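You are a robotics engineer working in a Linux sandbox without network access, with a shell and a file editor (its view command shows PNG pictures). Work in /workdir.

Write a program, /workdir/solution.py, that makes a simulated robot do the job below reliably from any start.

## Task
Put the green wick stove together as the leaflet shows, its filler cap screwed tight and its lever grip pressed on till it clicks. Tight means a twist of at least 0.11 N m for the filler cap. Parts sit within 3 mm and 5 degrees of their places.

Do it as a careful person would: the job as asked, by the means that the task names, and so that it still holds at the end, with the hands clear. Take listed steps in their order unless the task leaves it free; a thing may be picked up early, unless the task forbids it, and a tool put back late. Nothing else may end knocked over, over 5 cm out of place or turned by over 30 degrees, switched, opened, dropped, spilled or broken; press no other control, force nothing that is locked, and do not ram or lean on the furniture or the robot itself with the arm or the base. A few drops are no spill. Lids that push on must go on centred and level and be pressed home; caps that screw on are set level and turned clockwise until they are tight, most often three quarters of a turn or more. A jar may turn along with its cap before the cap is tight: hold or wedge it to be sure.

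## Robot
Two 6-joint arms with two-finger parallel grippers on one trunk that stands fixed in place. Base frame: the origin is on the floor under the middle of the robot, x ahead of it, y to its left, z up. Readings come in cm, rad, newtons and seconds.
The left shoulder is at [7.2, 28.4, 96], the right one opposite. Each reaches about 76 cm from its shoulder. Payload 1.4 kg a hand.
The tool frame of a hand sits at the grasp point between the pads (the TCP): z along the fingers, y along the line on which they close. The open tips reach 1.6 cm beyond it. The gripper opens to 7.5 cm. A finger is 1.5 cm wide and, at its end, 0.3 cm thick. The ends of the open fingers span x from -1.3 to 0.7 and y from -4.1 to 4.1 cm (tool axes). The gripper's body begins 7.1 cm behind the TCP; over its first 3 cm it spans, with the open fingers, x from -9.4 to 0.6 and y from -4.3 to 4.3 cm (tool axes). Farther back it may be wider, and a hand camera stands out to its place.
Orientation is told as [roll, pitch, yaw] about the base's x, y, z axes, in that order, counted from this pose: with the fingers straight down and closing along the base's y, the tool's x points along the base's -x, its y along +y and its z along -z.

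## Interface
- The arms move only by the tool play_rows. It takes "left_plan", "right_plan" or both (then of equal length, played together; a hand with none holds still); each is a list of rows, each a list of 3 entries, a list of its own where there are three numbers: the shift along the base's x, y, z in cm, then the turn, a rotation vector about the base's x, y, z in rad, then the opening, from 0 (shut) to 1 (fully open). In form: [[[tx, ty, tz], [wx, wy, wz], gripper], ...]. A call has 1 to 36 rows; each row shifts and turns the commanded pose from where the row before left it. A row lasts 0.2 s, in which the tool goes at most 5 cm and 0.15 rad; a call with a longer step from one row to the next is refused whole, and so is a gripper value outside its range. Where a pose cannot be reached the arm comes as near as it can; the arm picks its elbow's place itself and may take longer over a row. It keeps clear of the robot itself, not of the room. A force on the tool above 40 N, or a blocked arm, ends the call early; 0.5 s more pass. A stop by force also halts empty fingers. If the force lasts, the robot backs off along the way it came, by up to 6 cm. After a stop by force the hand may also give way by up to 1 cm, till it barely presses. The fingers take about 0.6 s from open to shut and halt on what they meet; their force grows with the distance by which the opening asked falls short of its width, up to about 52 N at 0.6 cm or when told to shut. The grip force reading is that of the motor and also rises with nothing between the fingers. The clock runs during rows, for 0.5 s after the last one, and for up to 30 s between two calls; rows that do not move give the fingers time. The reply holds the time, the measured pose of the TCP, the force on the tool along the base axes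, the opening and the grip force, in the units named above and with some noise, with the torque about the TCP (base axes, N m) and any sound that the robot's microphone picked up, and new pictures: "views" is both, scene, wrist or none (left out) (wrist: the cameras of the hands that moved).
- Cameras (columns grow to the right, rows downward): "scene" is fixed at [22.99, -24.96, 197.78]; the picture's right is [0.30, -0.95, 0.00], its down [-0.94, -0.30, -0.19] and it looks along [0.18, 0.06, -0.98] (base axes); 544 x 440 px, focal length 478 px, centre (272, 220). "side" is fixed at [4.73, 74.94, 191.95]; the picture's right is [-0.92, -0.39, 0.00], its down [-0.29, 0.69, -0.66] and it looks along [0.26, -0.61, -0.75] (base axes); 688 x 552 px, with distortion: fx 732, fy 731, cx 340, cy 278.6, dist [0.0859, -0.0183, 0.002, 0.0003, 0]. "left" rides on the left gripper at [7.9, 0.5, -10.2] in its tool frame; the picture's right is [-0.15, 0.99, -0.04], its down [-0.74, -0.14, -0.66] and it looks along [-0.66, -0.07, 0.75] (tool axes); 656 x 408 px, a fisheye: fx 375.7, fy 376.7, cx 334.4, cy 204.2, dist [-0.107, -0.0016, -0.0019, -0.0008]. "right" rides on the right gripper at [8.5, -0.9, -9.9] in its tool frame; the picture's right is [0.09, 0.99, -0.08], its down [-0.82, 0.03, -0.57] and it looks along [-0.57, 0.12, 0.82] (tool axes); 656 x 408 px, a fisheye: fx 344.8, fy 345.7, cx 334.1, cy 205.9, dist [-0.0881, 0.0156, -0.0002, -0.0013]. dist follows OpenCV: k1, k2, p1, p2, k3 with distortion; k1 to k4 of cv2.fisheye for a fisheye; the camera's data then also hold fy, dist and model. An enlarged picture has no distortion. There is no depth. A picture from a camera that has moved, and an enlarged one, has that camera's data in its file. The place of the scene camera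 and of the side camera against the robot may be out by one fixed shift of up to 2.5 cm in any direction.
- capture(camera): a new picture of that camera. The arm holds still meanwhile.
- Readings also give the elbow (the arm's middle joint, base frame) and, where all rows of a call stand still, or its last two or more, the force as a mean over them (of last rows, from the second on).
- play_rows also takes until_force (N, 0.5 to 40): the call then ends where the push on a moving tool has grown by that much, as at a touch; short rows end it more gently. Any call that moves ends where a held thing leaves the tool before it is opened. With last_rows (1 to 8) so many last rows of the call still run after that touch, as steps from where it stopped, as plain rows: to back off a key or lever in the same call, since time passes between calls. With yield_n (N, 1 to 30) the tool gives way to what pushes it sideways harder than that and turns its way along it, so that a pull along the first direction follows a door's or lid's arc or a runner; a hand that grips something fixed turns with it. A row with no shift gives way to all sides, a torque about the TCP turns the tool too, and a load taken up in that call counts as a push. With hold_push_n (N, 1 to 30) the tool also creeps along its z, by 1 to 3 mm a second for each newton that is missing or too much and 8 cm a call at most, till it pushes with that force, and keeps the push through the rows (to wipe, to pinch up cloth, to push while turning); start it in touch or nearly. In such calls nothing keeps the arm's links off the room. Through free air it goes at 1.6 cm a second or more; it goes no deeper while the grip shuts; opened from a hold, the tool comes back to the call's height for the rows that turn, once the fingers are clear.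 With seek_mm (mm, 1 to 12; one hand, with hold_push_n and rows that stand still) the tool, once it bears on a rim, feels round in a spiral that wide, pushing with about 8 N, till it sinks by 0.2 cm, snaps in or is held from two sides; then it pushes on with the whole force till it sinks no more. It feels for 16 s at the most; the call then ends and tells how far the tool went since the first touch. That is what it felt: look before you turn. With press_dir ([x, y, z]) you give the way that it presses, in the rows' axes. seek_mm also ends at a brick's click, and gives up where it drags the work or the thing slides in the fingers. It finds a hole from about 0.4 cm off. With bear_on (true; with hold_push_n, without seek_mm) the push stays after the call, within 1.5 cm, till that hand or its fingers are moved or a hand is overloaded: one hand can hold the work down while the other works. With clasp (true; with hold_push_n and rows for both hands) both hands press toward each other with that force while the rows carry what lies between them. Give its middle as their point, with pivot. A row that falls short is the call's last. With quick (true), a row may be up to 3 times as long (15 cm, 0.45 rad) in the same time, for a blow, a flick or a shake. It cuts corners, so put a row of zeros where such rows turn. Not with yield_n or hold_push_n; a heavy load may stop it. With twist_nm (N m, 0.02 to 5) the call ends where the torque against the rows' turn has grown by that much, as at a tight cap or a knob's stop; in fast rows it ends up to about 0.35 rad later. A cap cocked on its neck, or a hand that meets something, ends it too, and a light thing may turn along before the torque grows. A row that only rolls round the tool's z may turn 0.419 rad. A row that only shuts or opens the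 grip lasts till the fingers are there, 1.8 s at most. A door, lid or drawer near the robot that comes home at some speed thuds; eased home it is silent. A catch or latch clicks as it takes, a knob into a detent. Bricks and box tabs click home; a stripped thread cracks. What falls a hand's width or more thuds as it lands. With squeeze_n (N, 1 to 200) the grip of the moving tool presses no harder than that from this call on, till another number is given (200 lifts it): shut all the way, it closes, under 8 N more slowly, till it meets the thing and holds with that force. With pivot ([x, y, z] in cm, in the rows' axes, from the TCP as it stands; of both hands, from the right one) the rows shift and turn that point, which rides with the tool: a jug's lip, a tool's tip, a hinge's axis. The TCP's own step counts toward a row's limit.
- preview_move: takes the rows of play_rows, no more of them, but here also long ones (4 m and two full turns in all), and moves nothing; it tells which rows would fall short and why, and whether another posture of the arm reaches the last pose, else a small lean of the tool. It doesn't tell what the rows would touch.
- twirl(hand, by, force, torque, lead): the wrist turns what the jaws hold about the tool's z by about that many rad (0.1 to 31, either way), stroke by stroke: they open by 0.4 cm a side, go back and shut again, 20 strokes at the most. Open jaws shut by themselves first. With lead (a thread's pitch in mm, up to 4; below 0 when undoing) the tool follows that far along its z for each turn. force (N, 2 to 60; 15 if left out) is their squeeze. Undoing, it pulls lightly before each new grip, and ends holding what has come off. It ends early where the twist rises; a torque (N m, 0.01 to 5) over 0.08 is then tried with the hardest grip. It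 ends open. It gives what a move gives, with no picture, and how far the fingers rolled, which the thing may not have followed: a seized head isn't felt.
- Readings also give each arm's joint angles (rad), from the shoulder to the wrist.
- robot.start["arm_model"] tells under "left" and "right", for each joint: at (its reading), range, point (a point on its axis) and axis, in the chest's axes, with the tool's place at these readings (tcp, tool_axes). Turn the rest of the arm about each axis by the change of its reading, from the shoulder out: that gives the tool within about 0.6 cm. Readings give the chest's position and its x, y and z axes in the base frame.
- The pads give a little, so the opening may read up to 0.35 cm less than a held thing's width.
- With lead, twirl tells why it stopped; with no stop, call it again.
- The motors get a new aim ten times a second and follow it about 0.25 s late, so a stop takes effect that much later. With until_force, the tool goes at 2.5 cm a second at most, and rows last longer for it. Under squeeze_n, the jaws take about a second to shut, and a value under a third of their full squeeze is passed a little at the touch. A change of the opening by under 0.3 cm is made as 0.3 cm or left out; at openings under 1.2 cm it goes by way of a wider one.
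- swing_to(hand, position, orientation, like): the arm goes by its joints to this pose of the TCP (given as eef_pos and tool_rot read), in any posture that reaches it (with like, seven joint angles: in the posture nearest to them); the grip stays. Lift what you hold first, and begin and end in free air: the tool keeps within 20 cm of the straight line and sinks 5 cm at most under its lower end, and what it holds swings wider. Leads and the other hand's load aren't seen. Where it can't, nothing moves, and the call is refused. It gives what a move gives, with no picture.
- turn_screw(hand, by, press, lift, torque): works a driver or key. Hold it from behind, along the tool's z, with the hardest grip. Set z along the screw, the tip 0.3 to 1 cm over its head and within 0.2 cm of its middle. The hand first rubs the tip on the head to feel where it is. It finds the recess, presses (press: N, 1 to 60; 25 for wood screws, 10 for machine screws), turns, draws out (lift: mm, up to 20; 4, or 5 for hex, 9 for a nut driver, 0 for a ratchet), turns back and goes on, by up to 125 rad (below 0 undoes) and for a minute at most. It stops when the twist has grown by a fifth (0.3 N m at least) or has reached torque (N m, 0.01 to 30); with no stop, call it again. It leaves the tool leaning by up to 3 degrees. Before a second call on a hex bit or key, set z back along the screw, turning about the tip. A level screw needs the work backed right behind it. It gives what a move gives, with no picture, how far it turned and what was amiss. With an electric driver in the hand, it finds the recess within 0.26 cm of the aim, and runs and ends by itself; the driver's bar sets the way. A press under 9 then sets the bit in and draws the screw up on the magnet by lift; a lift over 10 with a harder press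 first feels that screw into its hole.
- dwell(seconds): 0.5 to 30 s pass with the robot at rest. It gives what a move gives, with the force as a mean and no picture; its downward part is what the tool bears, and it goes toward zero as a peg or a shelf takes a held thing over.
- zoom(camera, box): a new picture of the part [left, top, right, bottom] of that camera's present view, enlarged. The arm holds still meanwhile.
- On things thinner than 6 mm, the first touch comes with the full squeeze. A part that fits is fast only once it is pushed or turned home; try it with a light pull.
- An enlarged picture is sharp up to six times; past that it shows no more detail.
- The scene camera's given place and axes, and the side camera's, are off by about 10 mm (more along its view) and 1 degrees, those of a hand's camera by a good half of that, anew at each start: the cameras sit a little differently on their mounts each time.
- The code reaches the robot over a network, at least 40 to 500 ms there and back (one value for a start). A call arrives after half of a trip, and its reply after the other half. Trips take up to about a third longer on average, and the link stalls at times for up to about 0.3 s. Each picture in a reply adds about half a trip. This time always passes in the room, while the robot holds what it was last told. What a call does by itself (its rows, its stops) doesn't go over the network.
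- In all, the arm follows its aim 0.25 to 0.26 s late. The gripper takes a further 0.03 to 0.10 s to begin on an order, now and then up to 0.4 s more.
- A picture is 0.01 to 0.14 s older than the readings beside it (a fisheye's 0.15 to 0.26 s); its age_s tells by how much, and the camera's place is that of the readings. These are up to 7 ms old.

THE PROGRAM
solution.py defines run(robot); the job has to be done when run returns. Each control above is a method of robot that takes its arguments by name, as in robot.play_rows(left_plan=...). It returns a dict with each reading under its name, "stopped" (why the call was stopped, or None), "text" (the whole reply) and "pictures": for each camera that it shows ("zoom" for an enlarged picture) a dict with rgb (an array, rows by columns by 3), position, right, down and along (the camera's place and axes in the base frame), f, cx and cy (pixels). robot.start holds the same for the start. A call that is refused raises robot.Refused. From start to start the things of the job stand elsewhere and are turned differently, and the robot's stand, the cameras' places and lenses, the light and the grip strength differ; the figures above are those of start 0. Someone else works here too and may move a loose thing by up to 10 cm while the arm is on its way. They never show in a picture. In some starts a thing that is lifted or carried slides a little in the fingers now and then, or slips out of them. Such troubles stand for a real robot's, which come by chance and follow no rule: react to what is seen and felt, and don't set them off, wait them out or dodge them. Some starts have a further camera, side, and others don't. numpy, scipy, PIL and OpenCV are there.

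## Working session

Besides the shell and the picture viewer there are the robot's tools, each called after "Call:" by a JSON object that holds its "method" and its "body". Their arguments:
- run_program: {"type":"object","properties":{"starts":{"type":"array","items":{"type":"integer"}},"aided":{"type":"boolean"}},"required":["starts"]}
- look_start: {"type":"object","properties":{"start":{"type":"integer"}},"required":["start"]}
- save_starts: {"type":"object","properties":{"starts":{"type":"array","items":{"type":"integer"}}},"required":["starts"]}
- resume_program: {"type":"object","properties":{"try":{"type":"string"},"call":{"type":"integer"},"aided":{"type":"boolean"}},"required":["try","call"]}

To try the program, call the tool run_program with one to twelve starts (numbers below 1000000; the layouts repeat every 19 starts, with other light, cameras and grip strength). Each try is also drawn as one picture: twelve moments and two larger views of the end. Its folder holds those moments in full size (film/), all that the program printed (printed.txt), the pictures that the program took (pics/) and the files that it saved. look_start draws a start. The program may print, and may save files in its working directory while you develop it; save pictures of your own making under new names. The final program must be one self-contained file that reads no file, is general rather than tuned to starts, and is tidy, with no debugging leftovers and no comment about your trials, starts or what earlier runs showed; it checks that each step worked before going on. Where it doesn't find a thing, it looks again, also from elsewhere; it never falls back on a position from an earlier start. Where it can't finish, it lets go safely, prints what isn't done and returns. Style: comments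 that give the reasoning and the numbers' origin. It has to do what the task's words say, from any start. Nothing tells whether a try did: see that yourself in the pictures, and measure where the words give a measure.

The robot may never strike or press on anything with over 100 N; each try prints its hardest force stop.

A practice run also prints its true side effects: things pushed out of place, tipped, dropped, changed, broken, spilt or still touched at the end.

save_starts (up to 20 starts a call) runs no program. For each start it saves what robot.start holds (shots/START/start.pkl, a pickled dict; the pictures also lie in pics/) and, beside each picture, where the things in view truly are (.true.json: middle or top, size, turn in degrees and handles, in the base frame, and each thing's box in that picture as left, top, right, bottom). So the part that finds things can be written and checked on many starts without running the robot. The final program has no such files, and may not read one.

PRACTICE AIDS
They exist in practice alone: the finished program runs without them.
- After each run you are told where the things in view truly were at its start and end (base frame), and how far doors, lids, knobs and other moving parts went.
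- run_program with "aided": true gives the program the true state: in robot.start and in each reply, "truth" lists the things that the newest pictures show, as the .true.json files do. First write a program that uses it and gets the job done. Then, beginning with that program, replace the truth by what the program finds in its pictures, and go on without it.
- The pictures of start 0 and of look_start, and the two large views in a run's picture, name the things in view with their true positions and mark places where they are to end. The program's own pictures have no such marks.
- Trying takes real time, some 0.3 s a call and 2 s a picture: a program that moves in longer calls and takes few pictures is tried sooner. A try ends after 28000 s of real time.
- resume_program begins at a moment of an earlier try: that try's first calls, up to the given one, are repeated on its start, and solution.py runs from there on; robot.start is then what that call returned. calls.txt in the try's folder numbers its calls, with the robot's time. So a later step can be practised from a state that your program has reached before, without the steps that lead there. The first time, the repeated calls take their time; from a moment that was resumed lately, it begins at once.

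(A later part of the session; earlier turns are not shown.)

```bash
cd /workdir; cat src/m_handle.py
```

```text
from l_plan import *

# ---------------------------------------------------------------------------
# Taking a part and setting it down
# ---------------------------------------------------------------------------

HANGING = spread([0.3, 0.3, 0.7], 0.04)  # what lifting a tight rod may do to its rack
STEERING = np.array([0.4, 0.4, 0.4, 0.02, 0.02, 0.04])  # a step of it that a look still follows


def misfit(part, T):
    """How far a part is from a pose, as a share of the 3 mm and 5 degrees that the task allows.
    Heights count for less: a part that is down is down, and it's the shapes that are off."""
    aim = part.placed(respun(part.name, T, part.T))
    return max(norm((part.middle - aim.middle) * [1, 1, 0.6]) / 0.3,
               norm(between(aim.T, part.T)[3:]) / (5 * DEG))


def in_hand(arm, size):
    """How a held part may have slid and turned between the pads, which fix it across them."""
    return spread(size * np.array([0.4, 0.1, 0.4]), size * np.array([0.05, 0.12, 0.05]),
                  PINCH - arm.held.frame.local[:3, 3])


def holds(arm):
    """The jaws read about 1 mm under a part's width, and up to 3.5 mm."""
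    return arm.gap > 0.12 and abs(arm.gap + 0.1 - arm.width) < 0.4


def reach(arm, tool, hover):
    """Aim from so high over the tool's pose, and come down to it."""
    arm.settle(shifted(tool, hover * UP), 0.15, PINCH)
    arm.droop = arm.lead
    arm.slide(shifted(tool, 0.3 * UP), 1.0)
    arm.settle(tool, 0.08, PINCH, tries=5)


def take_hold(arm, part, T):
    """Shut the jaws on a part that is at T."""
    held = inv(arm.T) @ T
    arm.set_gap(0)
    if not holds(arm):
        arm.set_gap(0)  # the gripper is late at times
    if not holds(arm):
        arm.world.mislay(part)
        raise Trouble(f"the jaws missed the {part.name}")
    arm.held = part
    part.frame.put(arm, arm.T @ held, NO_SLACK)
    part.frame.loosen(spread([0.08, 0.15, 0.08], 0.03, PINCH - held[:3, 3]))


def trace_rack(world, arm, rack):
    """See how a rack hangs on the rod in the hand, or where it has come down."""
    flat = upright([*rack.T[:2, 3], world.level], yaw_of(rack.T))
    if not (world.look({rack: HANGING, arm.held: in_hand(arm, 0.5)})[0]
            and extent(rack)[:, 2].min() > world.level - 0.4):
        rack.frame.put(world.table, flat, ON_TABLE)
        if not world.look({rack: ON_TABLE})[0]:
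            raise Trouble(f"it can't be seen whether the {arm.held.name} comes out of its rack")


def steady(world, arm, rack, aim):
    """The tool's next pose for a hanging rack, which drifts and sags: a little toward where it
    stood, the rod upright, its lowest corner some mm up, but no part of it high enough to fall."""
    step = between(rack.T, respun(rack.name, rack.home, rack.T))
    step[3:5] = np.cross(arm.held.T[:3, 2], UP)[:2]
    step = np.clip(step / 2 / STEERING, -1, 1) * STEERING
    corners = extent(rack)[::2, 2] - world.level
    step[2] = arm.T[2, 3] - aim[2, 3] + max(min(0.9 - corners.min(), 1.6 - corners.max()), 0)
    turned = nudge(rack.T, step) @ inv(rack.T) @ aim
    return turned if arm.leeway(turned) > 2 * LEEWAY else shifted(aim, step[2] * UP)


def draw_out(world, arm, rack):
    """Lift a rod out of its rack. A post may sit so tight that the rack comes along: then it is
    held just clear of the table, until the rack has slid off it by its own weight."""
    rod, start, stood = arm.held, arm.T, rack.T
    aim = shifted(start, 0.9 * UP)
    try:
        for _ in range(45):  # that takes about 15 minutes
            arm.lift(aim, 1.0)
            trace_rack(world, arm, rack)
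            foot = rack.own(rod.T[:3, 3])
            if rack.at(foot * [1, 1, 0])[2] < world.level + 0.35:  # the rack stands
                if foot[2] > 5.7:
                    return
                rise = 5.0 if rod.name == "wick" else 0.9
                aim = shifted(aim, (arm.T[2, 3] - aim[2, 3] + rise) * UP)
                continue
            if rod.name == "wick" or foot[2] > 5.7:
                break
            rack.home = stood if rack.home is None else rack.home
            aim = steady(world, arm, rack, aim)
            for _ in range(2):
                world.call("dwell", seconds=30)
                rod.frame.loosen(in_hand(arm, 0.2))  # it creeps in the fingers, too
        raise Trouble(f"the {rod.name} doesn't come out of its rack")
    except Trouble:
        if holds(arm) and rack.own(rod.T[:3, 3])[2] < 4.5:
            arm.slide(shifted(arm.T, (start[2, 3] - arm.T[2, 3]) * UP), 0.7)
            let_go(arm, rack.frame, rod.T, 2.5)
        raise


def let_go(arm, base, T, gap):
    part, arm.held = arm.held, None
    part.frame.put(base, T, spread([0.08, 0.08, 0.12], 0.012))
    arm.set_gap(gap)
    return part


def come_down(world, arm, T):
    """Someone may move a thing while the arm is on its way. So it halts over the height of all
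    loose things, as far as it reaches, and looks round before it goes down among them."""
    rises = np.arange(0, max(world.level + 13.5 - T[2, 3], 0) + 1)
    poses = shifted(T, rises[:, None] * UP)
    free = room(world, arm, arm.joints(poses), 1.0)
    fine = (arm.leeway(poses) > LEEWAY) & (free > free[0] - 0.25) | (rises == 0)
    travel(world, arm, poses[fine][-1])
    near = [part for part in world.on(world.table)
            if norm(part.middle - T[:3, 3]) < part.radius + 25]
    for part in displaced(world, near, [arm.side, *world.fixed]):
        world.lose(part)
    if rises[fine][-1] > 1:
        travel(world, arm, T)


def pick(world, move):
    arm, part, source = move.arm, move.part, move.source
    grasp, before, rack = source.grasp(move.index), part.T, world.owner(source.base)
    planned, posture = source.T @ grasp, inv(part.T) @ source.T
    arm.opening, arm.width = source.gaps[move.index[1]], grasps(part)[2][move.index[1]]
    come_down(world, arm, shifted(planned, 4.5 * UP))
    slacks = {rack: NUDGED, part: IN_RACK} if rack else {part: NUDGED}
    if world.look(slacks)[0] is False:
        world.lose(rack or part)
    seen = respun(part.name, part.T, before) @ posture
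    tool = seen @ grasp
    if norm(between(planned, tool)[:3]) > 1.2:
        raise Trouble(f"the {part.name} has moved")
    tips = hand_balls(arm.opening)
    lowest = np.min(apply(tool, tips[:, :3])[:, 2] - tips[:, 3])
    deeper = 0.2 * (part.name == "stand")  # its band is only 6 mm high
    tool = shifted(tool, max(world.level + 0.1 - lowest, -deeper) * UP)
    reach(arm, tool, 2.8)
    take_hold(arm, part, seen)
    if rack and rack is not world.tank:
        draw_out(world, arm, rack)
    elif not source.is_fast:
        arm.lift(shifted(arm.T, (source.depth + 2.3) * UP))


def make_room(world, part):
    """Pull the tank away from a part that lies close by it, by its neck or a socket: in all by
    less than the 5 cm that a thing may end out of place."""
    tank = world.tank
    tank.home = tank.T if tank.home is None else tank.home
    knob = max(tank.at([NECK, *SOCKETS + 3 * UP]), key=lambda top: norm(top - part.middle))
    length = 4.2 - norm(between(tank.home, tank.T)[:3])
    way = length * unit((knob - tank.T[:3, 3]) * [1, 1, 0])
    tools = pose(knob - 0.7 * UP, hand_axes(YAWS, TILTS[:, None])).reshape(-1, 4, 4) @ pose(-PINCH)
    merits = [quality(world, arm, None, tools, 4.5, 3.6, False)
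              * (arm.leeway(shifted(tools, 2 * way)) > LEEWAY) for arm in world.arms]
    skin = tank.at(tank.shape.skin(1.5)) + way
    if (length < 0.5 or tank.distance(part.middle[None])[0] > part.radius + 6 or not np.any(merits)
            or clearance(world.things(tank, *world.on(tank.frame)), skin, 0.0, 1.0) < 0.5):
        raise Trouble(f"no hand can get the {part.name} to a place")
    side, best = divmod(np.argmax(merits), len(tools))
    arm, tool = world.arms[side], tools[best]
    watch(world, world.other(arm), knob + UP, [arm.T, tool, shifted(tool, way)])
    arm.opening, grasp = 3.6, inv(tank.T) @ tool
    come_down(world, arm, shifted(tool, 4.5 * UP))
    if world.look({tank: NUDGED})[0] is False:
        world.lose(tank)
    reach(arm, tank.T @ grasp, 2.8)
    arm.set_gap(0)
    start = arm.T
    for _ in range(14):  # each cm of lead adds a few newtons, till the tank follows
        gone = between(start, arm.T)[:3] @ unit(way)
        if gone < length - 0.3:
            arm.slide(shifted(start, min(gone + 1, length) * unit(way)), 0.5)
    arm.relax()
    tank.frame.put(world.table, shifted(tank.T, between(start, arm.T)[:3] * [1, 1, 0]), NUDGED)
    arm.set_gap(3.6)
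    arm.slide(shifted(arm.T, 4.5 * UP))
    if not world.look({tank: NUDGED})[0]:
        world.lose(tank)


def lay_down(world, arm):
    """Let a part down on a free spot just as it is held, even if it then falls over."""
    part, foot, load = arm.held, arm.linkage.foot[:3, 3], load_balls(arm)
    for lean, spot in itertools.product((0, 0.3, -0.3, -0.6), free_spots(world, part, 30)):
        turn = about(2, bearing(spot - foot)) @ about(1, -lean) @ about(2, -arm.q[0])
        T = pose(spot, turn) @ shifted(arm.T, -part.middle)
        T = shifted(T, (world.level + 0.3 - np.min(apply(T, load[:, :3])[:, 2] - load[:, 3])) * UP)
        poses = shifted(T, np.outer([4, 0], UP))
        if arm.leeway(poses).min() > LEEWAY and room(world, arm, arm.joints(poses), 1).min() > 0.1:
            travel(world, arm, poses[0])
            arm.slide(T, 0.7)
            world.mislay(let_go(arm, world.table, part.T, min(arm.gap + 1.5, FULL_GAP)))
            return arm.slide(poses[0])
    raise Trouble(f"there is no place for the {part.name}")


class Delivery:
    """Bringing a held part down on a place."""

    def __init__(self, world, move):
        self.world, self.move = world, move
        self.arm, self.part, self.target = move.arm, move.part, move.target
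        self.base, self.index = world.owner(move.target.base), (move.index[0], *AS_HELD)
        self.grasp, self.aside = None, np.zeros(3)

    def tool(self, height):
        """The tool's pose that has the part so high over its place."""
        held, T = self.part.frame.local, self.target.T
        T = respun(self.part.name, T, T @ self.grasp @ held)
        return shifted(T, self.aside + height * UP) @ inv(held)

    @property
    def height(self):
        return self.part.T[2, 3] - self.target.T[2, 3]

    @property
    def foot(self):
        return self.part.frame.local[:3, 3]

    def look(self, slack):
        """Look at the part and at what it goes on; whether the part is where it should be."""
        part, base = self.part, self.base
        points = np.r_[extent(part), self.target.T[:3, 3] + circle(6, 8, min(self.target.depth, 9))]
        verdicts = self.world.look({base: NUDGED, part: slack} if base else {part: slack}, points)
        if base and verdicts[0] is False:
            self.world.lose(base)
        return verdicts[-1] is not False

    def check(self):
        """Look how the part is held now, as it may slide; gives how far that moved the aim."""
        before = self.tool(0)
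        if not (self.look(in_hand(self.arm, 1)) or self.look(in_hand(self.arm, 3))):
            raise Trouble(f"it can't be seen how the {self.part.name} sits in the hand")
        return norm(between(before, self.tool(0)) * [1, 1, 1, 4, 4, 4])

    def aim(self):
        """Choose the hand's heading at the place, for the grasp as it truly is."""
        old = self.target
        self.target = Place(self.world, self.part, old.base, old.local, old.drop)
        if self.target.serves[self.index] <= 0:
            raise Trouble(f"the {self.part.name} can't be set down as it is held")
        self.grasp = self.target.grasp(self.index)

    def approach(self):
        for _ in range(4):
            self.aim()
            travel(self.world, self.arm, self.tool(self.target.depth + 2.5))
            if self.check() < 1.0:
                return
        raise Trouble(f"the {self.part.name} keeps sliding in the hand")

    def align(self, height):
        for _ in range(3):
            self.arm.settle(self.tool(height + 0.8), 0.15, self.foot)
            moved = self.check()
            if moved < 0.3:
                break
        if moved > 0.6:  # something gives way before the hand: don't chase it
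            raise Trouble(f"the place for the {self.part.name} doesn't keep still")
        self.arm.settle(self.tool(height + 0.35), 0.05, self.foot)
        self.arm.droop = self.arm.lead

    def sink(self, start, end):
        """Lower the part, the first bit by itself; False if something stops it. Friction makes
        the arm lag by up to 0.6 cm, so twice that much strain means a touch (of some 5 N)."""
        for height in np.linspace(max(start - 0.6, end), end, int((start - end) / 2.5) + 2):
            self.arm.slide(self.tool(height), 0.7)
            while self.height > height + 0.3:
                if self.arm.strain[2] < -1.3:
                    self.arm.relax()
                    return self.part.name in RODS and self.height < 1.3  # then it's the bottom
                self.arm.slide(self.tool(height), 0.7)
        return True

    def lower(self, end):
        """Down to that height, with a look and a fresh aim before each narrow passage. The two
        big sleeves have theirs on the burner plate."""
        gates = [self.target.depth] + [0.8] * int(self.target.depth > 9.5 * self.part.scale)
        for gate, stop in zip(gates, [gate + 1.0 for gate in gates[1:]] + [end]):
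            for turn in range(5):
                self.aside = polar(0.15 * (turn > 1), 2.1 * turn)  # feel round if it doesn't go in
                self.align(gate)
                if self.sink(gate, stop):
                    break
            else:
                raise Trouble(f"the {self.part.name} doesn't go in")

    def fit(self):
        """Bring the part home and see that it is there before it is let go."""
        end = self.target.drop + (0.3 if self.part.name == "wick" else 0.1)
        for turn in range(3):
            self.lower(end)
            self.arm.settle(self.tool(end), 0.06, self.foot, tries=3)
            self.check()
            if misfit(self.part, shifted(self.target.T, end * UP)) < 0.7 + 0.3 * turn:
                return
            self.arm.slide(self.tool(self.target.depth + 0.8))
        raise Trouble(f"the {self.part.name} doesn't sit right")

    def release(self, height=0.0):
        part, target = self.part, self.target
        rest = shifted(respun(part.name, target.T, part.T), height * UP)
        rest[:2, 3] = part.T[:2, 3]
        let_go(self.arm, target.base, rest, target.gaps[-1])
        self.arm.slide(shifted(self.arm.T, 4.5 * UP))
        if not self.look(play(part)):
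            self.world.lose(part)

    def run(self):
        self.approach()
        self.fit()
        self.release()


class Raking(Delivery):
    def run(self):
        self.approach()
        self.lower(0.4)
        for self.target in self.move.way:
            self.aim()
            self.arm.slide(self.tool(0.4), 0.7)
            self.arm.settle(self.tool(0.4), 0.2, self.foot)
        catch, back = self.move.catch, unit(between(self.target.T, self.move.target.T)[:3])
        shift = self.target.T[:3, 3] + (self.part.bore - 1) * back - catch.middle
        catch.frame.put(self.world.table, shifted(catch.T, shift * [1, 1, 0]), ON_TABLE)
        self.arm.lift(self.tool(3.0))


class Fastening(Delivery):
    """What gets fast on the tank is never lifted once it is on, or the tank would come along."""

    @property
    def is_on(self):
        return norm(self.part.T[:3, 3] - self.target.T[:3, 3]) < self.target.depth + 0.5

    def run(self):
        try:
            if self.is_on:
                self.aim()
            else:
                self.approach()
                self.lower(self.START)
            self.fasten()
        finally:
            if self.arm.held and self.is_on:
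                self.arm.relax()
                self.release(max(self.height, 0))


class Pressing(Fastening):
    START = 0.5  # the grip slides down its pin freely until it is 3 mm from home

    def fasten(self):
        arm, sounds = self.arm, self.world.sounds
        # The pin is outside the tank's foot. A push that leans inward doesn't tip the tank.
        way = -UP - 0.1 * self.base.T[:3, 0]
        for force in range(3, 36, 3):  # push fits take up to about 25 N
            with contextlib.suppress(Trouble):  # the robot may take the push for a blocked arm
                arm.bear(self.tool(self.height), force * way, self.foot, rest=2)
            clicked = any("snap" in sound or "click" in sound for sound in sounds)
            if clicked:
                break
        for share in (0.6, 0.3):
            arm.bear(self.tool(self.height), share * force * way, self.foot)
        if not clicked:
            raise Trouble("the grip doesn't click")
        print(f"The grip has clicked at {force} N.")


class Screwing(Fastening):
    """The cap takes nearly three turns. The neck is mostly too far for a hand that points
    straight down, so the tilted hand is led round it, stroke by stroke."""

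    START = 1.0  # on the neck's rim
    TIGHT = 0.22  # N m over the free run: twice what is asked, and 7 times the reading's noise
    PUSH = 4.0  # N: makes the thread catch, and keeps the tank from turning along

    def headings(self, heading, step):
        """The headings that the hand can go through from this one on, that way round."""
        free = self.target.free[self.index[:3]]
        onward = (heading + step * np.arange(1, 20)) % len(YAWS)
        return list(itertools.takewhile(lambda next_: free[next_] > 0.6 * free.max(), onward))

    def regrip(self, heading):
        """Let go, swing back and take hold again, at the height that the cap has come to."""
        arm, cap, target = self.arm, self.part, self.target
        arm.relax()
        rest = shifted(target.T, max(self.height, 0) * UP)
        let_go(arm, target.base, rest, target.gaps[-1])
        back = [heading] + self.headings(heading, 1)
        arm.follow(arm.joints(shifted(rest, 1.5 * UP) @ target.grasps[-1, 0, back]), 4.0)
        if not self.look(spread([0.15, 0.15, 0.3], 0.04)):
            self.world.lose(cap)
        self.grasp = target.grasps[-1, 0, back[-1]]
        reach(arm, shifted(target.T, self.height * UP) @ self.grasp, 1.5)
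        take_hold(arm, cap, cap.T)
        return back[-1]

    def fasten(self):
        arm, heading, twists = self.arm, self.target.heading(self.index), []
        while len(twists) < 6 * len(YAWS):
            stroke = self.headings(heading, -1)
            for heading in stroke or [heading]:
                self.grasp = self.target.grasps[-1, 0, heading]
                arm.bear(self.tool(self.height), -self.PUSH * UP, self.foot)
                twists.append(arm.moment[2])
                latest = twists[-6:] - np.clip(np.median(twists), -0.1, 0.1)  # less the friction
                if np.sum(latest > self.TIGHT) >= 2 and self.height < 0.35:
                    print(f"The cap is tight at {latest.max():.2f} N m.")
                    return
            heading = self.regrip(heading)
        raise Trouble("the cap doesn't get tight")
```

```bash
cd /workdir; cat src/n_job.py src/g_arm.py src/j_route.py
```

```text
from m_handle import *

# ---------------------------------------------------------------------------
# The job
# ---------------------------------------------------------------------------

STEPS = ("grip", "cap", "wick", "narrow sleeve", "spreader", "wide sleeve", "shield", "post",
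         "ring", "stand")  # as the leaflet numbers them
PATIENCE = 8  # mishaps with one part, after which it is given up
MISHAPS = (Trouble, ValueError, IndexError, cv2.error)  # a fit may break down on a useless picture


def carry(world, move):
    arm, part, source, target = move.arm, move.part, move.source, move.target
    kind = Raking if move.way else Delivery
    kind = {"grip": Pressing, "cap": Screwing}[part.name] if target.is_fast else kind
    grasp = target.grasp(move.index)
    strokes = target.grasps[move.index[1:3]][target.free[move.index[:3]] * (kind is Screwing) > 0]
    busy = [arm.T, source.T @ source.grasp(move.index), *target.T @ strokes[::2],
            shifted(target.T @ grasp, target.depth * UP)]
    load = [*apply(inv(grasp), part.shape.middle * part.scale), part.radius]
    watch(world, world.other(arm), target.T[:3, 3] + (target.depth + 2) * UP, busy, load)
    if not arm.held:
        pick(world, move)
    kind(world, move).run()
    if move.catch:
        set_aside(world, arm)
        world.mislay(move.catch)


def open_seats(world, name):
    """The farthest first, so that the hand needn't reach over what is already in."""
    taken = [part.seat for part in world.named(name) if part.seat is not None]
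    free = [seat for seat in seats(name, world.scale)
            if all(norm(seat[:2, 3] - other[:2, 3]) > 1 for other in taken)]
    return sorted(free, key=lambda seat: -(world.tank.T @ seat)[0, 3])


def set_aside(world, arm):
    source = present_place(world, arm.held)
    move = best_move(Move(world, source, stop, stop.serves) for stop in stopovers(world, arm.held))
    if move and world.mishaps < PATIENCE / 2:
        carry(world, move)
    else:
        lay_down(world, arm)


def advance(world, name):
    """Make one move toward having all parts of that name in place."""
    for arm in world.arms:
        if arm.held and (arm.held.name != name or world.mishaps >= PATIENCE / 2):
            set_aside(world, arm)
    take_stock(world)
    astray = [rod for rack in world.missing for rod in world.on(rack.frame)]
    loose = sorted((part for part in world.named(name) if part.seat is None and part not in astray),
                   key=lambda part: part.T[0, 3])
    if not loose:
        raise Trouble(f"the {name} is nowhere to be seen")
    begun = [part for part in loose if part.frame.parent in (*world.arms, world.tank.frame)]
    free = open_seats(world, name)
    if begun and begun[0].frame.parent is world.tank.frame:  # it didn't sit well: once more
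        free.sort(key=lambda seat: norm(seat[:3, 3] - begun[0].frame.local[:3, 3]))
    move = next_move(world, begun[:1] or loose, free[0])
    if move:
        carry(world, move)
    elif begun and begun[0].frame.parent in world.arms:
        set_aside(world, begun[0].frame.parent)
    else:
        make_room(world, loose[0])
    if move and move.target.is_seat:
        move.part.seat = move.target.local
        inspect(world, move.part)
        world.mishaps = 0
    else:
        world.mishaps += 0.5  # so that detours can't go on for ever


def inspect(world, part):
    """A part that lies loose in its seat is taken up again if it isn't well within the limits."""
    if part.name not in FASTENED and misfit(part, world.tank.T @ part.seat) > 0.75:
        part.seat = None
        raise Trouble(f"the {part.name} doesn't sit well")


def get_clear(world):
    """After a mishap: find out what the hands hold, and take them up and away."""
    for arm in world.arms:
        if arm.held and not holds(arm):
            part, arm.held = arm.held, None
            with contextlib.suppress(Trouble):
                world.lose(part)
        with contextlib.suppress(Trouble):
            arm.relax()
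            if not arm.held and arm.opening == 0:
                arm.set_gap(min(arm.gap + 1, FULL_GAP))
            back_off(world, arm)
    for arm in sorted(world.arms, key=lambda arm: -arm.outward * arm.T[1, 3]) * 2:
        if not arm.held:  # a part stays over the table
            park(world, arm)


def assemble(world):
    for name in STEPS:
        while open_seats(world, name):
            try:
                advance(world, name)
            except MISHAPS as trouble:
                print(f"{name}: {trouble}")
                world.mishaps += 1
                get_clear(world)
            if world.mishaps >= PATIENCE:
                raise Trouble(f"the {name} can't be put in")


def run(robot):
    world = World(robot)
    try:
        survey(world)
        assemble(world)
        worst = max(misfit(part, world.tank.T @ part.seat) for part in world.on(world.tank.frame))
        print(f"The stove is put together, with no part off by over {worst:.0%} of the limits.")
    except MISHAPS as trouble:
        undone = [name for name in STEPS if not world.tank or open_seats(world, name)]
        print(f"Stopped: {trouble}. Not done: {', '.join(undone)}.")
        for arm in world.arms:
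            if arm.held:
                with contextlib.suppress(Trouble):
                    lay_down(world, arm)
    get_clear(world)
from f_parts import *

# ---------------------------------------------------------------------------
# An arm: where it truly is, and how to get it somewhere
# ---------------------------------------------------------------------------

FULL_GAP = 7.5
# Sections through a finger, from pictures of it: z, x from and to, y from and to its inner face.
FINGER = np.array([(-5.8, -8.85, 0.56, 0.4, 2.7), (-3.8, -4.39, 0.55, 0.24, 1.9),
                   (-1.16, -1.94, 0.53, 0.08, 0.79), (1.55, -0.57, 0.55, 0.0, 0.3)])


class Trouble(Exception):
    """A step didn't work out."""


@functools.lru_cache(64)
def hand_shape(gap):
    pieces = [block([(x, side * (gap / 2 + y), section[0]) for section in pair
                     for x in section[1:3] for y in section[3:]], BLACK)
              for side in (-1, 1) for pair in zip(FINGER, FINGER[1:])]
    half = max(4.5, gap / 2 + 2.9)
    return Shape(*pieces, box((-9.4, 0.6), (-half, half), (-9.2, -5.8), BLACK, edges=False))


@functools.lru_cache(64)
def hand_balls(gap):
    """The hand as rows of x, y, z and radius: motor, camera and its stalk, body, fingers."""
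    balls = [(-4.4, 0, z, 3.2) for z in (-11, -14, -17)] + [(9.6, 0, -12, 2.2)]
    balls += [(8.4, 0, -10.5, 1.6)] + [(x, 0, -12.2, 1.2) for x in (0, 2, 4, 6)]
    across = max(3.2, gap / 2 + 1.6) * np.linspace(-1, 1, 4)
    balls += [(x, y, -7.7, 1.6) for x in np.linspace(-8, -0.8, 4) for y in across]
    for z in (1.42, 0.9, 0.3, -0.4, -1.16, -2, -2.9, -3.8, -4.8, -5.8):
        x0, x1, y0, y1 = (np.interp(z, FINGER[:, 0], column) for column in FINGER.T[1:])
        r = (y1 - y0) / 2
        balls += [(x, side * (gap / 2 + y0 + r), z, r)
                  for x in np.linspace(x0 + r, x1 - r, 3 if z > -4 else 4) for side in (-1, 1)]
    return np.array(balls)


def camera_pose(picture):
    axes = np.transpose([picture["right"], picture["down"], picture["along"]])
    return pose(picture["position"], rot(rotvec(axes)))


class Arm:
    """The readings come from the motors. The true tool pose T follows from them with the arm's
    foot, its joints' zeros and a little play in each joint, all unknowns of the belief."""

    PLAY = np.diag(np.square([0.0012, 0.001, 0.0012, 0.0022, 0.0022, 0.002]))  # scatter of fixes
    LASH = 0.0015  # rad by which the turntable trails its motor, which no weight takes up
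    STIFFNESS = np.array([80, 80, 80, 10, 10, 10])  # N m per rad: force read against joint lag

    def __init__(self, world, side):
        start, belief = world.robot.start, world.belief
        self.world, self.side, self.belief = world, side, belief
        self.outward = 1 if side == "left" else -1
        self.linkage = Linkage(start, side)
        self.foot = Frame(belief, None, self.linkage.foot, spread(0.75, 0.012))
        # The robot halts a hand that comes this near to its own shoulder.
        self.shoulder = Balls(self.linkage.foot[None, :3, 3], np.array([5.5]))
        self.zeros, self.play = belief.take(spread(0.03, 0.03)), belief.take(self.PLAY)
        self.held, self.width = None, 0.0  # the part in the jaws, and how wide it is there
        self.lash, self.q = 0.0, None
        self.read(start)
        mount = inv(self.as_read(self.q)) @ camera_pose(start["pictures"][side])
        self.camera = Frame(belief, self, mount, spread(0.5, 0.009))
        self.opening = FULL_GAP
        # The soft joints trail their command: in free air by `droop`, and by more under a force.
        self.command, self.droop = self.as_read(self.q), np.zeros(6)

    def read(self, reply):
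        axes = Rotation.from_euler("xyz", reply[self.side + "_tool_rot"]).as_matrix()
        tool = pose(reply[self.side + "_eef_pos"], axes @ FINGERS_DOWN)
        q = self.linkage.inverse(inv(self.linkage.foot) @ tool)
        if self.q is not None:
            self.lash = np.clip(self.lash - (q[0] - self.q[0]), -self.LASH, self.LASH)
            self.belief.fade(self.play, np.exp(-0.003 - norm(q - self.q) / 0.8), self.PLAY)
        self.q, self.links = q, q + self.linkage.sag(q) + [self.lash, 0, 0, 0, 0, 0]
        self.gap = reply[self.side + "_finger_gap"]
        self.force = np.array(reply[self.side + "_ft_force"], float)
        self.moment = np.array(reply[self.side + "_moment"], float)

    def as_read(self, q):
        return self.linkage.foot @ self.linkage.forward(q)

    @property
    def angles(self):
        return self.links + self.belief.x[self.zeros] + self.belief.x[self.play]

    @property
    def T(self):
        return self.foot.T @ self.linkage.forward(self.angles)

    def twists(self):
        J, foot = self.foot.twists(), self.foot.T
        _, points, axes = self.linkage.chain(self.angles)
        J[:, self.play] = J[:, self.zeros] = turning(axes @ foot[:3, :3].T, apply(foot, points))
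        return J

    def joints(self, T):
        """The readings at which the tool truly is at T."""
        q = self.linkage.inverse(inv(self.foot.T) @ T) - (self.angles - self.links)
        return q - self.linkage.sag(q) - [self.lash, 0, 0, 0, 0, 0]

    def leeway(self, T):
        straight = self.linkage.inverse(inv(self.foot.T) @ T)[..., 2] - self.linkage.limits[2, 0]
        return np.minimum(self.linkage.leeway(self.joints(T)), straight)

    def balls(self, q, on_tool):
        """Centres and radii for the links and for balls that ride on the tool, at readings q."""
        tool, points, _ = self.linkage.chain(q + self.angles - self.q)
        mix = np.maximum(0, 1 - np.abs(np.r_[np.linspace(1.4, 3, 9), 3.5][:, None] - np.arange(6)))
        centres = np.concatenate([mix @ points, apply(tool, on_tool[:, :3])], -2)
        return apply(self.foot.T, centres), np.r_[np.full(len(mix), 4.8), on_tool[:, 3]]

    @property
    def lead(self):
        return self.linkage.inverse(inv(self.linkage.foot) @ self.command) - self.q

    @property
    def strain(self):
        """The cm by which the tool would move if nothing held it back."""
        return between(self.as_read(self.q), self.as_read(self.q + self.lead - self.droop))[:3]

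    def play_rows(self, commands, rest=1, **options):
        """Command these poses, one in each row, and add some still rows."""
        commands = [self.command, *commands]
        commands = np.array(commands + commands[-1:] * rest)
        for first in range(0, len(commands) - 1, 36):
            batch = commands[first:first + 37]
            rows = [[step[:3], step[3:], float(self.opening / FULL_GAP)]
                    for step in between(batch[:-1], batch[1:]).tolist()]
            reply = self.world.call("play_rows", **{self.side + "_plan": rows}, **options)
            self.command = batch[-1]
            if reply["stopped"] or "out of reach" in reply["text"]:
                self.command, self.droop = self.as_read(self.q), np.zeros(6)
                raise Trouble(reply["stopped"] or f"the {self.side} arm fell short")

    def follow(self, path, pace, **options):
        """Go through the readings in `path` at `pace` cm a row, easing in and out."""
        path = np.concatenate([[self.q], np.reshape(path, (-1, 6))]) + self.lead
        fine = np.concatenate([np.linspace(a, b, 20) for a, b in zip(path, path[1:])])
        steps = between(self.as_read(fine[:-1]), self.as_read(fine[1:]))
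        # 36 cm to the radian keeps a turn within its limit as long as a shift is.
        way = np.r_[0, np.cumsum(np.maximum(norm(steps[:, :3]), 36 * norm(steps[:, 3:])))]
        ease = [0.3, 0.6] if way[-1] > 2 * pace else []
        rows = np.cumsum(ease + [1] * int(way[-1] / pace + 1 - 2 * sum(ease)) + ease[::-1])
        stops = np.transpose([np.interp(rows / rows[-1] * way[-1], way, joint) for joint in fine.T])
        self.play_rows(self.as_read(stops), **options)

    def slide(self, T, pace=1.5, **options):
        """Go in a straight line."""
        line = nudge(self.T, np.linspace(0, between(self.T, T), 6)[1:])
        self.follow(self.joints(line), pace, **options)

    def lift(self, T, pace=1.5):
        """Go straight up to T. A load makes the arm sag, which a second go makes up for."""
        self.slide(T, pace)
        if T[2, 3] - self.T[2, 3] > 0.3:
            self.slide(T, pace)

    def bear(self, T, force, point, **options):
        """Go to T and press with a force at that point of the tool. Each joint is commanded just
        as far beyond as its spring needs, so that the soft wrist doesn't fold under the load."""
        lead = self.droop + self.linkage.torques(self.q, force, point) / self.STIFFNESS
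        self.follow(self.joints(T) + lead - self.lead, 3.0, **options)

    def relax(self):
        """Take the strain out of the joints."""
        self.follow(self.q + self.droop - self.lead, 2.0)

    def settle(self, T, within, point=(0, 0, 0), tries=8):
        """Friction leaves the soft joints a little off their aim: correct until that point of
        the tool is within so many cm of where T puts it. Returns how far off it is."""
        for turn in range(tries + 1):
            miss = norm((apply(self.T, point) - apply(T, point)) * [1, 1, 0.5])
            miss = max(miss, 6 * norm(between(self.T, T)[3:]))
            if miss < within * (1 + 0.15 * turn) or turn == tries:
                return miss
            if turn and norm(self.strain) > 2.2:
                self.relax()
                raise Trouble(f"something is in the {self.side} hand's way")
            self.follow(self.joints(T), 2.0)

    def set_gap(self, gap):
        self.opening = gap
        self.play_rows([], rest=2)
from i_hunt import *

# ---------------------------------------------------------------------------
# Moving an arm through free air
# ---------------------------------------------------------------------------

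LEEWAY = 0.08  # rad kept from joint limits: the command lies up to that far from the reading
BERTH = 2.5  # cm kept from all things on the way, about thrice the arm's lag across its path
SHYNESS = 3.6  # cm between the arms at which the robot, going by its readings, may halt them


def load_balls(arm):
    """The hand and what it holds."""
    balls = hand_balls(round(arm.gap, 1))
    if arm.held:
        skin = apply(inv(arm.T), arm.held.at(arm.held.shape.skin(2.0)))
        balls = np.r_[balls, np.insert(skin, 3, 0.0, 1)]
    return balls


def obstacles(world, arm):
    """All things, the other arm, and a wide berth round where a missing thing was last."""
    other = world.other(arm)
    astray = [Balls(np.array([[*part.middle[:2], world.level]]), np.array([part.radius + 6]))
              for part in world.missing if part.known]
    centres, radii = other.balls(other.q, hand_balls(round(other.gap, 1)))
    return [*world.things(arm.held), *astray, Balls(centres, radii + SHYNESS)]


def rooms(world, arm, q, enough, things, balls):
    """The free space of the arm at readings q: to the table, to itself and to each thing."""
    centres, radii = arm.balls(q, balls)
    return np.stack([np.minimum(np.min(centres[..., 2] - radii, -1) - world.level, enough),
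                     clearance([arm.shoulder], centres[..., -len(balls):, :], balls[:, 3], enough),
                     *(clearance([thing], centres, radii, enough) for thing in things)], -1)


def room(world, arm, q, enough, things=None):
    return rooms(world, arm, q, enough, things or obstacles(world, arm), load_balls(arm)).min(-1)


def route(world, arm, goal, berth):
    """Readings to go through: the shortest way along a random road map, checked lazily."""
    things, balls, random = obstacles(world, arm), load_balls(arm), world.random
    ends = np.array([arm.q, goal])
    tight = rooms(world, arm, ends, berth, things, balls)

    def roomy(q):
        """Near the ends, and straight above them, the way may pass a thing as closely as they."""
        tips = (apply(arm.as_read(angles), (0, 0, 4)) * [1, 1, 0.15] for angles in (q, ends))
        need = np.min(tight - 0.25 + 0.12 * cdist(*tips)[..., None], 1)
        return np.all(rooms(world, arm, q, berth, things, balls) >= np.minimum(need, berth), 1)

    along = np.clip(random.uniform(-0.3, 1.3, (300, 1)), 0, 1)
    aside = random.normal([0, 0, 7, 0, 0, 0], [7, 7, 6, 0.1, 0.1, 0.25], (300, 6))
    tools = nudge(arm.as_read(arm.q + along * (goal - arm.q)),
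                  aside * random.uniform(0.2, 1.8, (300, 1)))
    above = shifted(arm.as_read(ends)[:, None], np.arange(3, 28, 3)[:, None] * UP)
    nodes = arm.linkage.inverse(inv(arm.linkage.foot) @ np.r_[above.reshape(-1, 4, 4), tools])
    nodes = np.clip(nodes, *(arm.linkage.limits + [1.5 * LEEWAY, -1.5 * LEEWAY]).T)
    nodes = np.r_[ends, nodes[roomy(nodes)]]
    marks = apply(arm.as_read(nodes), [(0, 0, 4), (10, 0, -12), (-9, 0, -8)]).reshape(-1, 9)
    lengths = cdist(marks, marks) / np.sqrt(3) + 2  # each corner costs 2 cm

    @functools.lru_cache(None)
    def clear(a, b):
        way = np.linspace(nodes[a], nodes[b], int(lengths[a, b] / 0.7) + 3)
        return roomy(way[3::6]).all() and roomy(way).all()

    for _ in range(900):
        before = dijkstra(lengths, indices=1, return_predecessors=True)[1]
        if before[0] < 0:
            break
        way = [0]
        while way[-1] != 1:
            way.append(before[way[-1]])
        blocked = next((leg for leg in zip(way, way[1:]) if not clear(*leg)), None)
        if blocked is None:
            return nodes[way[1:]]
        lengths[blocked] = lengths[blocked[::-1]] = np.inf
        lengths[list(blocked)] += 1  # where one way is blocked, the next ones tend to be
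    if berth > 1.5:
        return route(world, arm, goal, berth / 2)
    raise Trouble(f"the {arm.side} arm has no free way")


def travel(world, arm, T, berth=BERTH):
    arm.follow(route(world, arm, arm.joints(T), berth), 3.0 if arm.held else 4.0)
    arm.droop = arm.lead


def tour(world, arm, poses, berth):
    """Halt at each of these poses, but for those that the arm doesn't get to."""
    for T in poses:
        with contextlib.suppress(Trouble):
            travel(world, arm, T, berth)
            yield T


def back_off(world, arm):
    """Straight up, until the hand and what it holds are clear of everything."""
    poses = shifted(arm.T, np.arange(14)[:, None] * UP)
    poses = poses[np.minimum.accumulate(arm.leeway(poses)) >= min(arm.leeway(arm.T), 0.02) - 0.01]
    arm.slide(poses[room(world, arm, arm.joints(poses), 1.5).argmax()])


def aimed(arm, place, target):
    """Tool poses at these places whose camera looks at the target, between the fingers."""
    mount, yaw, tilt = arm.camera.local, bearing(target - place), 0.0
    for _ in range(6):
        camera = pose(place, hand_axes(yaw, tilt + 0 * yaw)) @ mount
        tilt = tilt + 1.2 * (np.arcsin(unit(target - camera[..., :3, 3])[..., 2])
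                             - np.arcsin(camera[..., 2, 2]))
    return pose(place, hand_axes(yaw, tilt))


def park(world, arm):
    """Out to the side and a little back, where the arm hides nothing of the table."""
    angle = arm.outward * 1.85
    T = arm.linkage.foot @ pose(polar(26, angle, 7), hand_axes(angle, 0.35))
    if norm(between(arm.T, T)[:3]) > 5:
        next(tour(world, arm, [T] * 3, BERTH), None)


def viewpoints(world, arm, target, berth, things=None):
    """Tool poses that have the target well in view, with the free space round each."""
    random, foot, count = world.random, arm.linkage.foot[:3, 3], 2500
    places = foot * [1, 1, 0] + polar(random.uniform(18, 58, count),
                                      bearing(target - foot) + random.uniform(-1.2, 1.2, count),
                                      world.level + random.uniform(15, 36, count))
    turns = random.normal(0, [0, 0, 0, 0.2, 0.2, 0.35], (count, 6))
    poses = nudge(aimed(arm, places, target), turns)
    poses = np.r_[[arm.T], poses[places[:, 0] > 10]]  # what is behind the robot isn't known
    x, y, z = apply(inv(poses @ arm.camera.local), target).T
    poses = poses[(np.abs(x) < 0.6 * z) & (np.abs(y / z + 0.15) < 0.25) & (z > 24)]
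    poses = poses[arm.leeway(poses) > 0.15][:400]
    free = room(world, arm, arm.joints(poses), berth + 3, things)
    return poses[free > berth], free[free > berth]


def varied(arm, poses, count):
    """So many of the poses, as different from each other as can be, from the outside in."""
    q, chosen = arm.joints(poses) * [2, 2, 1, 1, 1, 0.7], []
    for _ in range(min(count, len(poses))):
        chosen.append(cdist(q, np.r_[[q.mean(0)], q[chosen]]).min(1).argmax())
    return poses[sorted(chosen, key=lambda index: -arm.outward * q[index, 0])]


def watch(world, arm, target, busy, load=(0, 0, 0, 0)):
    """Keep out of the way of the other arm, which is to take a load (a ball on its tool) through
    the poses `busy`. Have the camera on the target from its side, as its own sees no depth."""
    worker = world.other(arm)
    stops = worker.joints(np.array(busy))
    way = np.concatenate([np.linspace(a, b, 5) for a, b in zip(stops, np.roll(stops, 1, 0))])
    centres, radii = worker.balls(way, np.array([(0, 0, -9, 10.0), (0, 0, 1, 5.0), load]))
    swept = Balls(centres.reshape(-1, 3), np.tile(radii + SHYNESS, len(way)))
    things = obstacles(world, arm) + [swept]
    poses, free = viewpoints(world, arm, target, 3.5, things)
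    if not len(poses):
        return park(world, arm)
    rays = (poses @ arm.camera.local)[:, :3, 3] - target
    hand = Thing("hand", hand_shape(2.0), busy[-1])
    in_sight = cast(world.things(worker.held) + [hand], target, rays)[0] > 1
    merit = (in_sight + np.minimum(np.abs(unit(rays) @ busy[-1][:3, 1]), 0.7) + 0.05 * free
             - 0.004 * norm(rays) + 0.2 * (norm(between(arm.T, poses)) < 1e-6))
    if norm(between(arm.T, poses[merit.argmax()])) > 1e-6:
        travel(world, arm, poses[merit.argmax()])
```

```bash
cd /workdir; cat src/a_geom.py src/c_belief.py; grep -n "^class\|^def\|    def " src/b_shape.py src/d_view.py src/e_kin.py
```

```text
import contextlib
import functools
import itertools

import cv2
import numpy as np
from scipy.sparse.csgraph import dijkstra
from scipy.spatial import ConvexHull
from scipy.spatial.distance import cdist
from scipy.spatial.transform import Rotation

# ---------------------------------------------------------------------------
# Poses: 4 x 4 matrices, lengths in cm
# ---------------------------------------------------------------------------

UP = np.array([0.0, 0.0, 1.0])
DEG = np.pi / 180


def unit(v):
    v = np.asarray(v, float)
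    return v / (np.linalg.norm(v, axis=-1, keepdims=True) + 1e-12)


def norm(v):
    return np.linalg.norm(v, axis=-1)


def wrap(angle, period=2 * np.pi):
    return (angle + period / 2) % period - period / 2


def rot(vector):
    return Rotation.from_rotvec(vector).as_matrix()


def rotvec(matrix):
    return Rotation.from_matrix(matrix[..., :3, :3]).as_rotvec()


def pose(place=(0, 0, 0), axes=np.eye(3)):
    place, axes = np.asarray(place, float), np.asarray(axes, float)
    T = np.zeros(np.broadcast_shapes(place.shape[:-1], axes.shape[:-2]) + (4, 4))
    T[..., :3, :3], T[..., :3, 3], T[..., 3, 3] = axes, place, 1
    return T


def upright(place, yaw=0.0):
    return pose(place, about(2, yaw))


def yaw_of(T):
    return np.arctan2(T[1, 0] - T[0, 1], T[0, 0] + T[1, 1])


def inv(T):
    back = np.swapaxes(T[..., :3, :3], -1, -2)
    return pose(-(back @ T[..., :3, 3:])[..., 0], back)


def apply(T, points):
    points = np.asarray(points, float)
    shift = T[..., :3, 3] if points.ndim == 1 else T[..., None, :3, 3]
    return points @ np.swapaxes(T[..., :3, :3], -1, -2) + shift


def shifted(T, by):
    return pose(T[..., :3, 3] + by, T[..., :3, :3])


def nudge(T, step):
    """T shifted by step[:3] and turned about its own origin by step[3:] (outer axes)."""
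    return pose(T[..., :3, 3] + step[..., :3], rot(step[..., 3:]) @ T[..., :3, :3])


def between(A, B):
    """The step that nudges A onto B."""
    turn = B[..., :3, :3] @ np.swapaxes(A[..., :3, :3], -1, -2)
    return np.concatenate([B[..., :3, 3] - A[..., :3, 3], rotvec(turn)], -1)


def polar(radius, angle, z=0.0):
    return np.stack(np.broadcast_arrays(radius * np.cos(angle), radius * np.sin(angle), z), -1)


def circle(radius, count, z=0.0, first=0.0):
    return polar(radius, first + np.arange(count) * 2 * np.pi / count, z)


def bearing(vector):
    return np.arctan2(vector[..., 1], vector[..., 0])


def about(axis, angle):
    """Rotation matrices about one of the coordinate axes (0, 1, 2)."""
    i, j = (axis + 1) % 3, (axis + 2) % 3
    R = np.zeros(np.shape(angle) + (3, 3))
    R[..., axis, axis] = 1
    R[..., i, i] = R[..., j, j] = np.cos(angle)
    R[..., j, i], R[..., i, j] = np.sin(angle), -np.sin(angle)
    return R
from b_shape import *

# ---------------------------------------------------------------------------
# What is known, and how well: one Kalman filter over all poses and calibrations
# ---------------------------------------------------------------------------


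class Belief:
    """A Gaussian over unknowns that come in slots of six numbers."""

    SLOTS = 42  # 24 things, 2 fixed cameras, 4 for each arm, the table, the scale and spares

    def __init__(self):
        self.x = np.zeros(6 * self.SLOTS)
        self.P = np.zeros((len(self.x), len(self.x)))
        self.used = 0

    def take(self, doubt):
        slot = slice(self.used, self.used + 6)
        self.used += 6
        self.P[slot, slot] = doubt
        return slot

    def fade(self, slot, keep, doubt):
        """Keep that share of what is known of a slot, and fill up with fresh doubt."""
        self.x[slot] *= keep
        self.P[slot] *= keep
        self.P[:, slot] *= keep
        self.P[slot, slot] += (1 - keep ** 2) * doubt


def spread(cm, rad, centre=(0, 0, 0)):
    """The covariance of a pose that may be shifted by `cm` and turned by `rad` (one number, or
    one for each axis) about a centre that is given from its origin."""
    lever = np.eye(6)
    lever[:3, 3:] = np.cross(centre, np.eye(3)).T
    root = lever * np.r_[np.broadcast_to(cm, 3), np.broadcast_to(rad, 3)]
    return root @ root.T


def turning(axes, centre):
    """Twists (motion of the world's origin, rotation) of turns about axes through a centre."""
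    return np.concatenate([np.cross(centre, axes), axes], -1).T


class Frame:
    """A pose on a parent frame: a first guess, nudged by one slot of the belief."""

    def __init__(self, belief, parent, guess, doubt):
        self.belief, self.parent, self.guess = belief, parent, guess
        self.slot = belief.take(doubt)

    @property
    def local(self):
        return nudge(self.guess, self.belief.x[self.slot])

    @property
    def T(self):
        return self.local if self.parent is None else self.parent.T @ self.local

    def twists(self):
        """How the pose moves with each number of the belief."""
        if self.parent is None:
            J, outer = np.zeros((6, len(self.belief.x))), np.eye(4)
        else:
            J, outer = self.parent.twists(), self.parent.T
        J[:3, self.slot][:, :3] = outer[:3, :3]
        J[:, self.slot][:, 3:] = turning(outer[:3, :3].T, (outer @ self.local)[:3, 3])
        return J

    def put(self, parent, T, doubt):
        """Start afresh from the pose T in the room, as a child of another frame."""
        self.parent, self.guess = parent, inv(parent.T) @ T
        self.belief.fade(self.slot, 0, doubt)

    def loosen(self, doubt):
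        self.guess = self.local
        self.belief.x[self.slot] = 0
        self.belief.P[self.slot, self.slot] += doubt
src/b_shape.py:13:def shade(colour, upward):
src/b_shape.py:18:def tone(rgb):
src/b_shape.py:23:def lathe(profile, colour, at=(0, 0), colours=None, blind=()):
src/b_shape.py:31:def block(corners, colour, edges=True):
src/b_shape.py:46:def box(xs, ys, zs, colour, edges=True):
src/b_shape.py:50:class Shape:
src/b_shape.py:51:    def __init__(self, *bodies):
src/b_shape.py:74:    def edges(self, eye, gap):
src/b_shape.py:98:    def cast(self, eye, rays):
src/b_shape.py:134:    def distance(self, points):
src/b_shape.py:145:    def skin(self, gap):
src/b_shape.py:147:        def spaced(a, b):
src/b_shape.py:157:class Thing:
src/b_shape.py:160:    def __init__(self, name, shape, T, scale=1.0):
src/b_shape.py:163:    def at(self, points):
src/b_shape.py:166:    def own(self, points):
src/b_shape.py:170:    def middle(self):
src/b_shape.py:174:    def radius(self):
src/b_shape.py:178:    def bore(self):
src/b_shape.py:182:    def placed(self, T):
src/b_shape.py:185:    def nudged(self, step):
src/b_shape.py:189:    def cast(self, eye, rays):
src/b_shape.py:192:    def distance(self, points):
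src/b_shape.py:195:    def bounds(self):
src/b_shape.py:200:class Balls:
src/b_shape.py:203:    def __init__(self, centres, radii):
src/b_shape.py:206:    def cast(self, eye, rays):
src/b_shape.py:213:    def distance(self, points):
src/b_shape.py:216:    def bounds(self):
src/b_shape.py:220:def cast(things, eye, rays):
src/b_shape.py:230:def clearance(things, centres, radii, enough):
src/d_view.py:12:class View:
src/d_view.py:15:    def __init__(self, name, picture, T):
src/d_view.py:23:    def project(self, points):
src/d_view.py:27:    def rays(self, pixels):
src/d_view.py:31:    def detail(self, place):
src/d_view.py:35:    def inside(self, pixels, margin=3):
src/d_view.py:38:    def colours(self, pixels, blur):
src/d_view.py:46:class Outline:
src/d_view.py:50:    def __init__(self, view, thing, others, width=1.0, most=600):
src/d_view.py:70:    def __len__(self):
src/d_view.py:73:    def slopes(self):
src/d_view.py:83:    def strength(self, before, after, rows=slice(None)):
src/d_view.py:92:    def search(self, reach):
src/d_view.py:108:    def scores(self, poses, most):
src/d_view.py:117:def thinned(items, most):
src/d_view.py:121:def rough_steps(view, thing, others, doubt):
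src/d_view.py:140:class Fit:
src/d_view.py:144:    def __init__(self, view, thing, others, doubt, step, reaches):
src/d_view.py:167:    def best_step(self, doubt):
src/d_view.py:170:    def surprise(self, doubt):
src/d_view.py:176:def lengthwise(view, thing, others, doubt, fit):
src/d_view.py:181:    def evidence(fit):
src/e_kin.py:10:def hand_axes(yaw, tilt):
src/e_kin.py:15:class Linkage:
src/e_kin.py:19:    def __init__(self, start, side):
src/e_kin.py:35:    def chain(self, q):
src/e_kin.py:50:    def forward(self, q):
src/e_kin.py:53:    def inverse(self, T):
src/e_kin.py:70:    def leeway(self, q):
src/e_kin.py:74:    def torques(self, q, force, point):
src/e_kin.py:79:    def sag(self, q):
```

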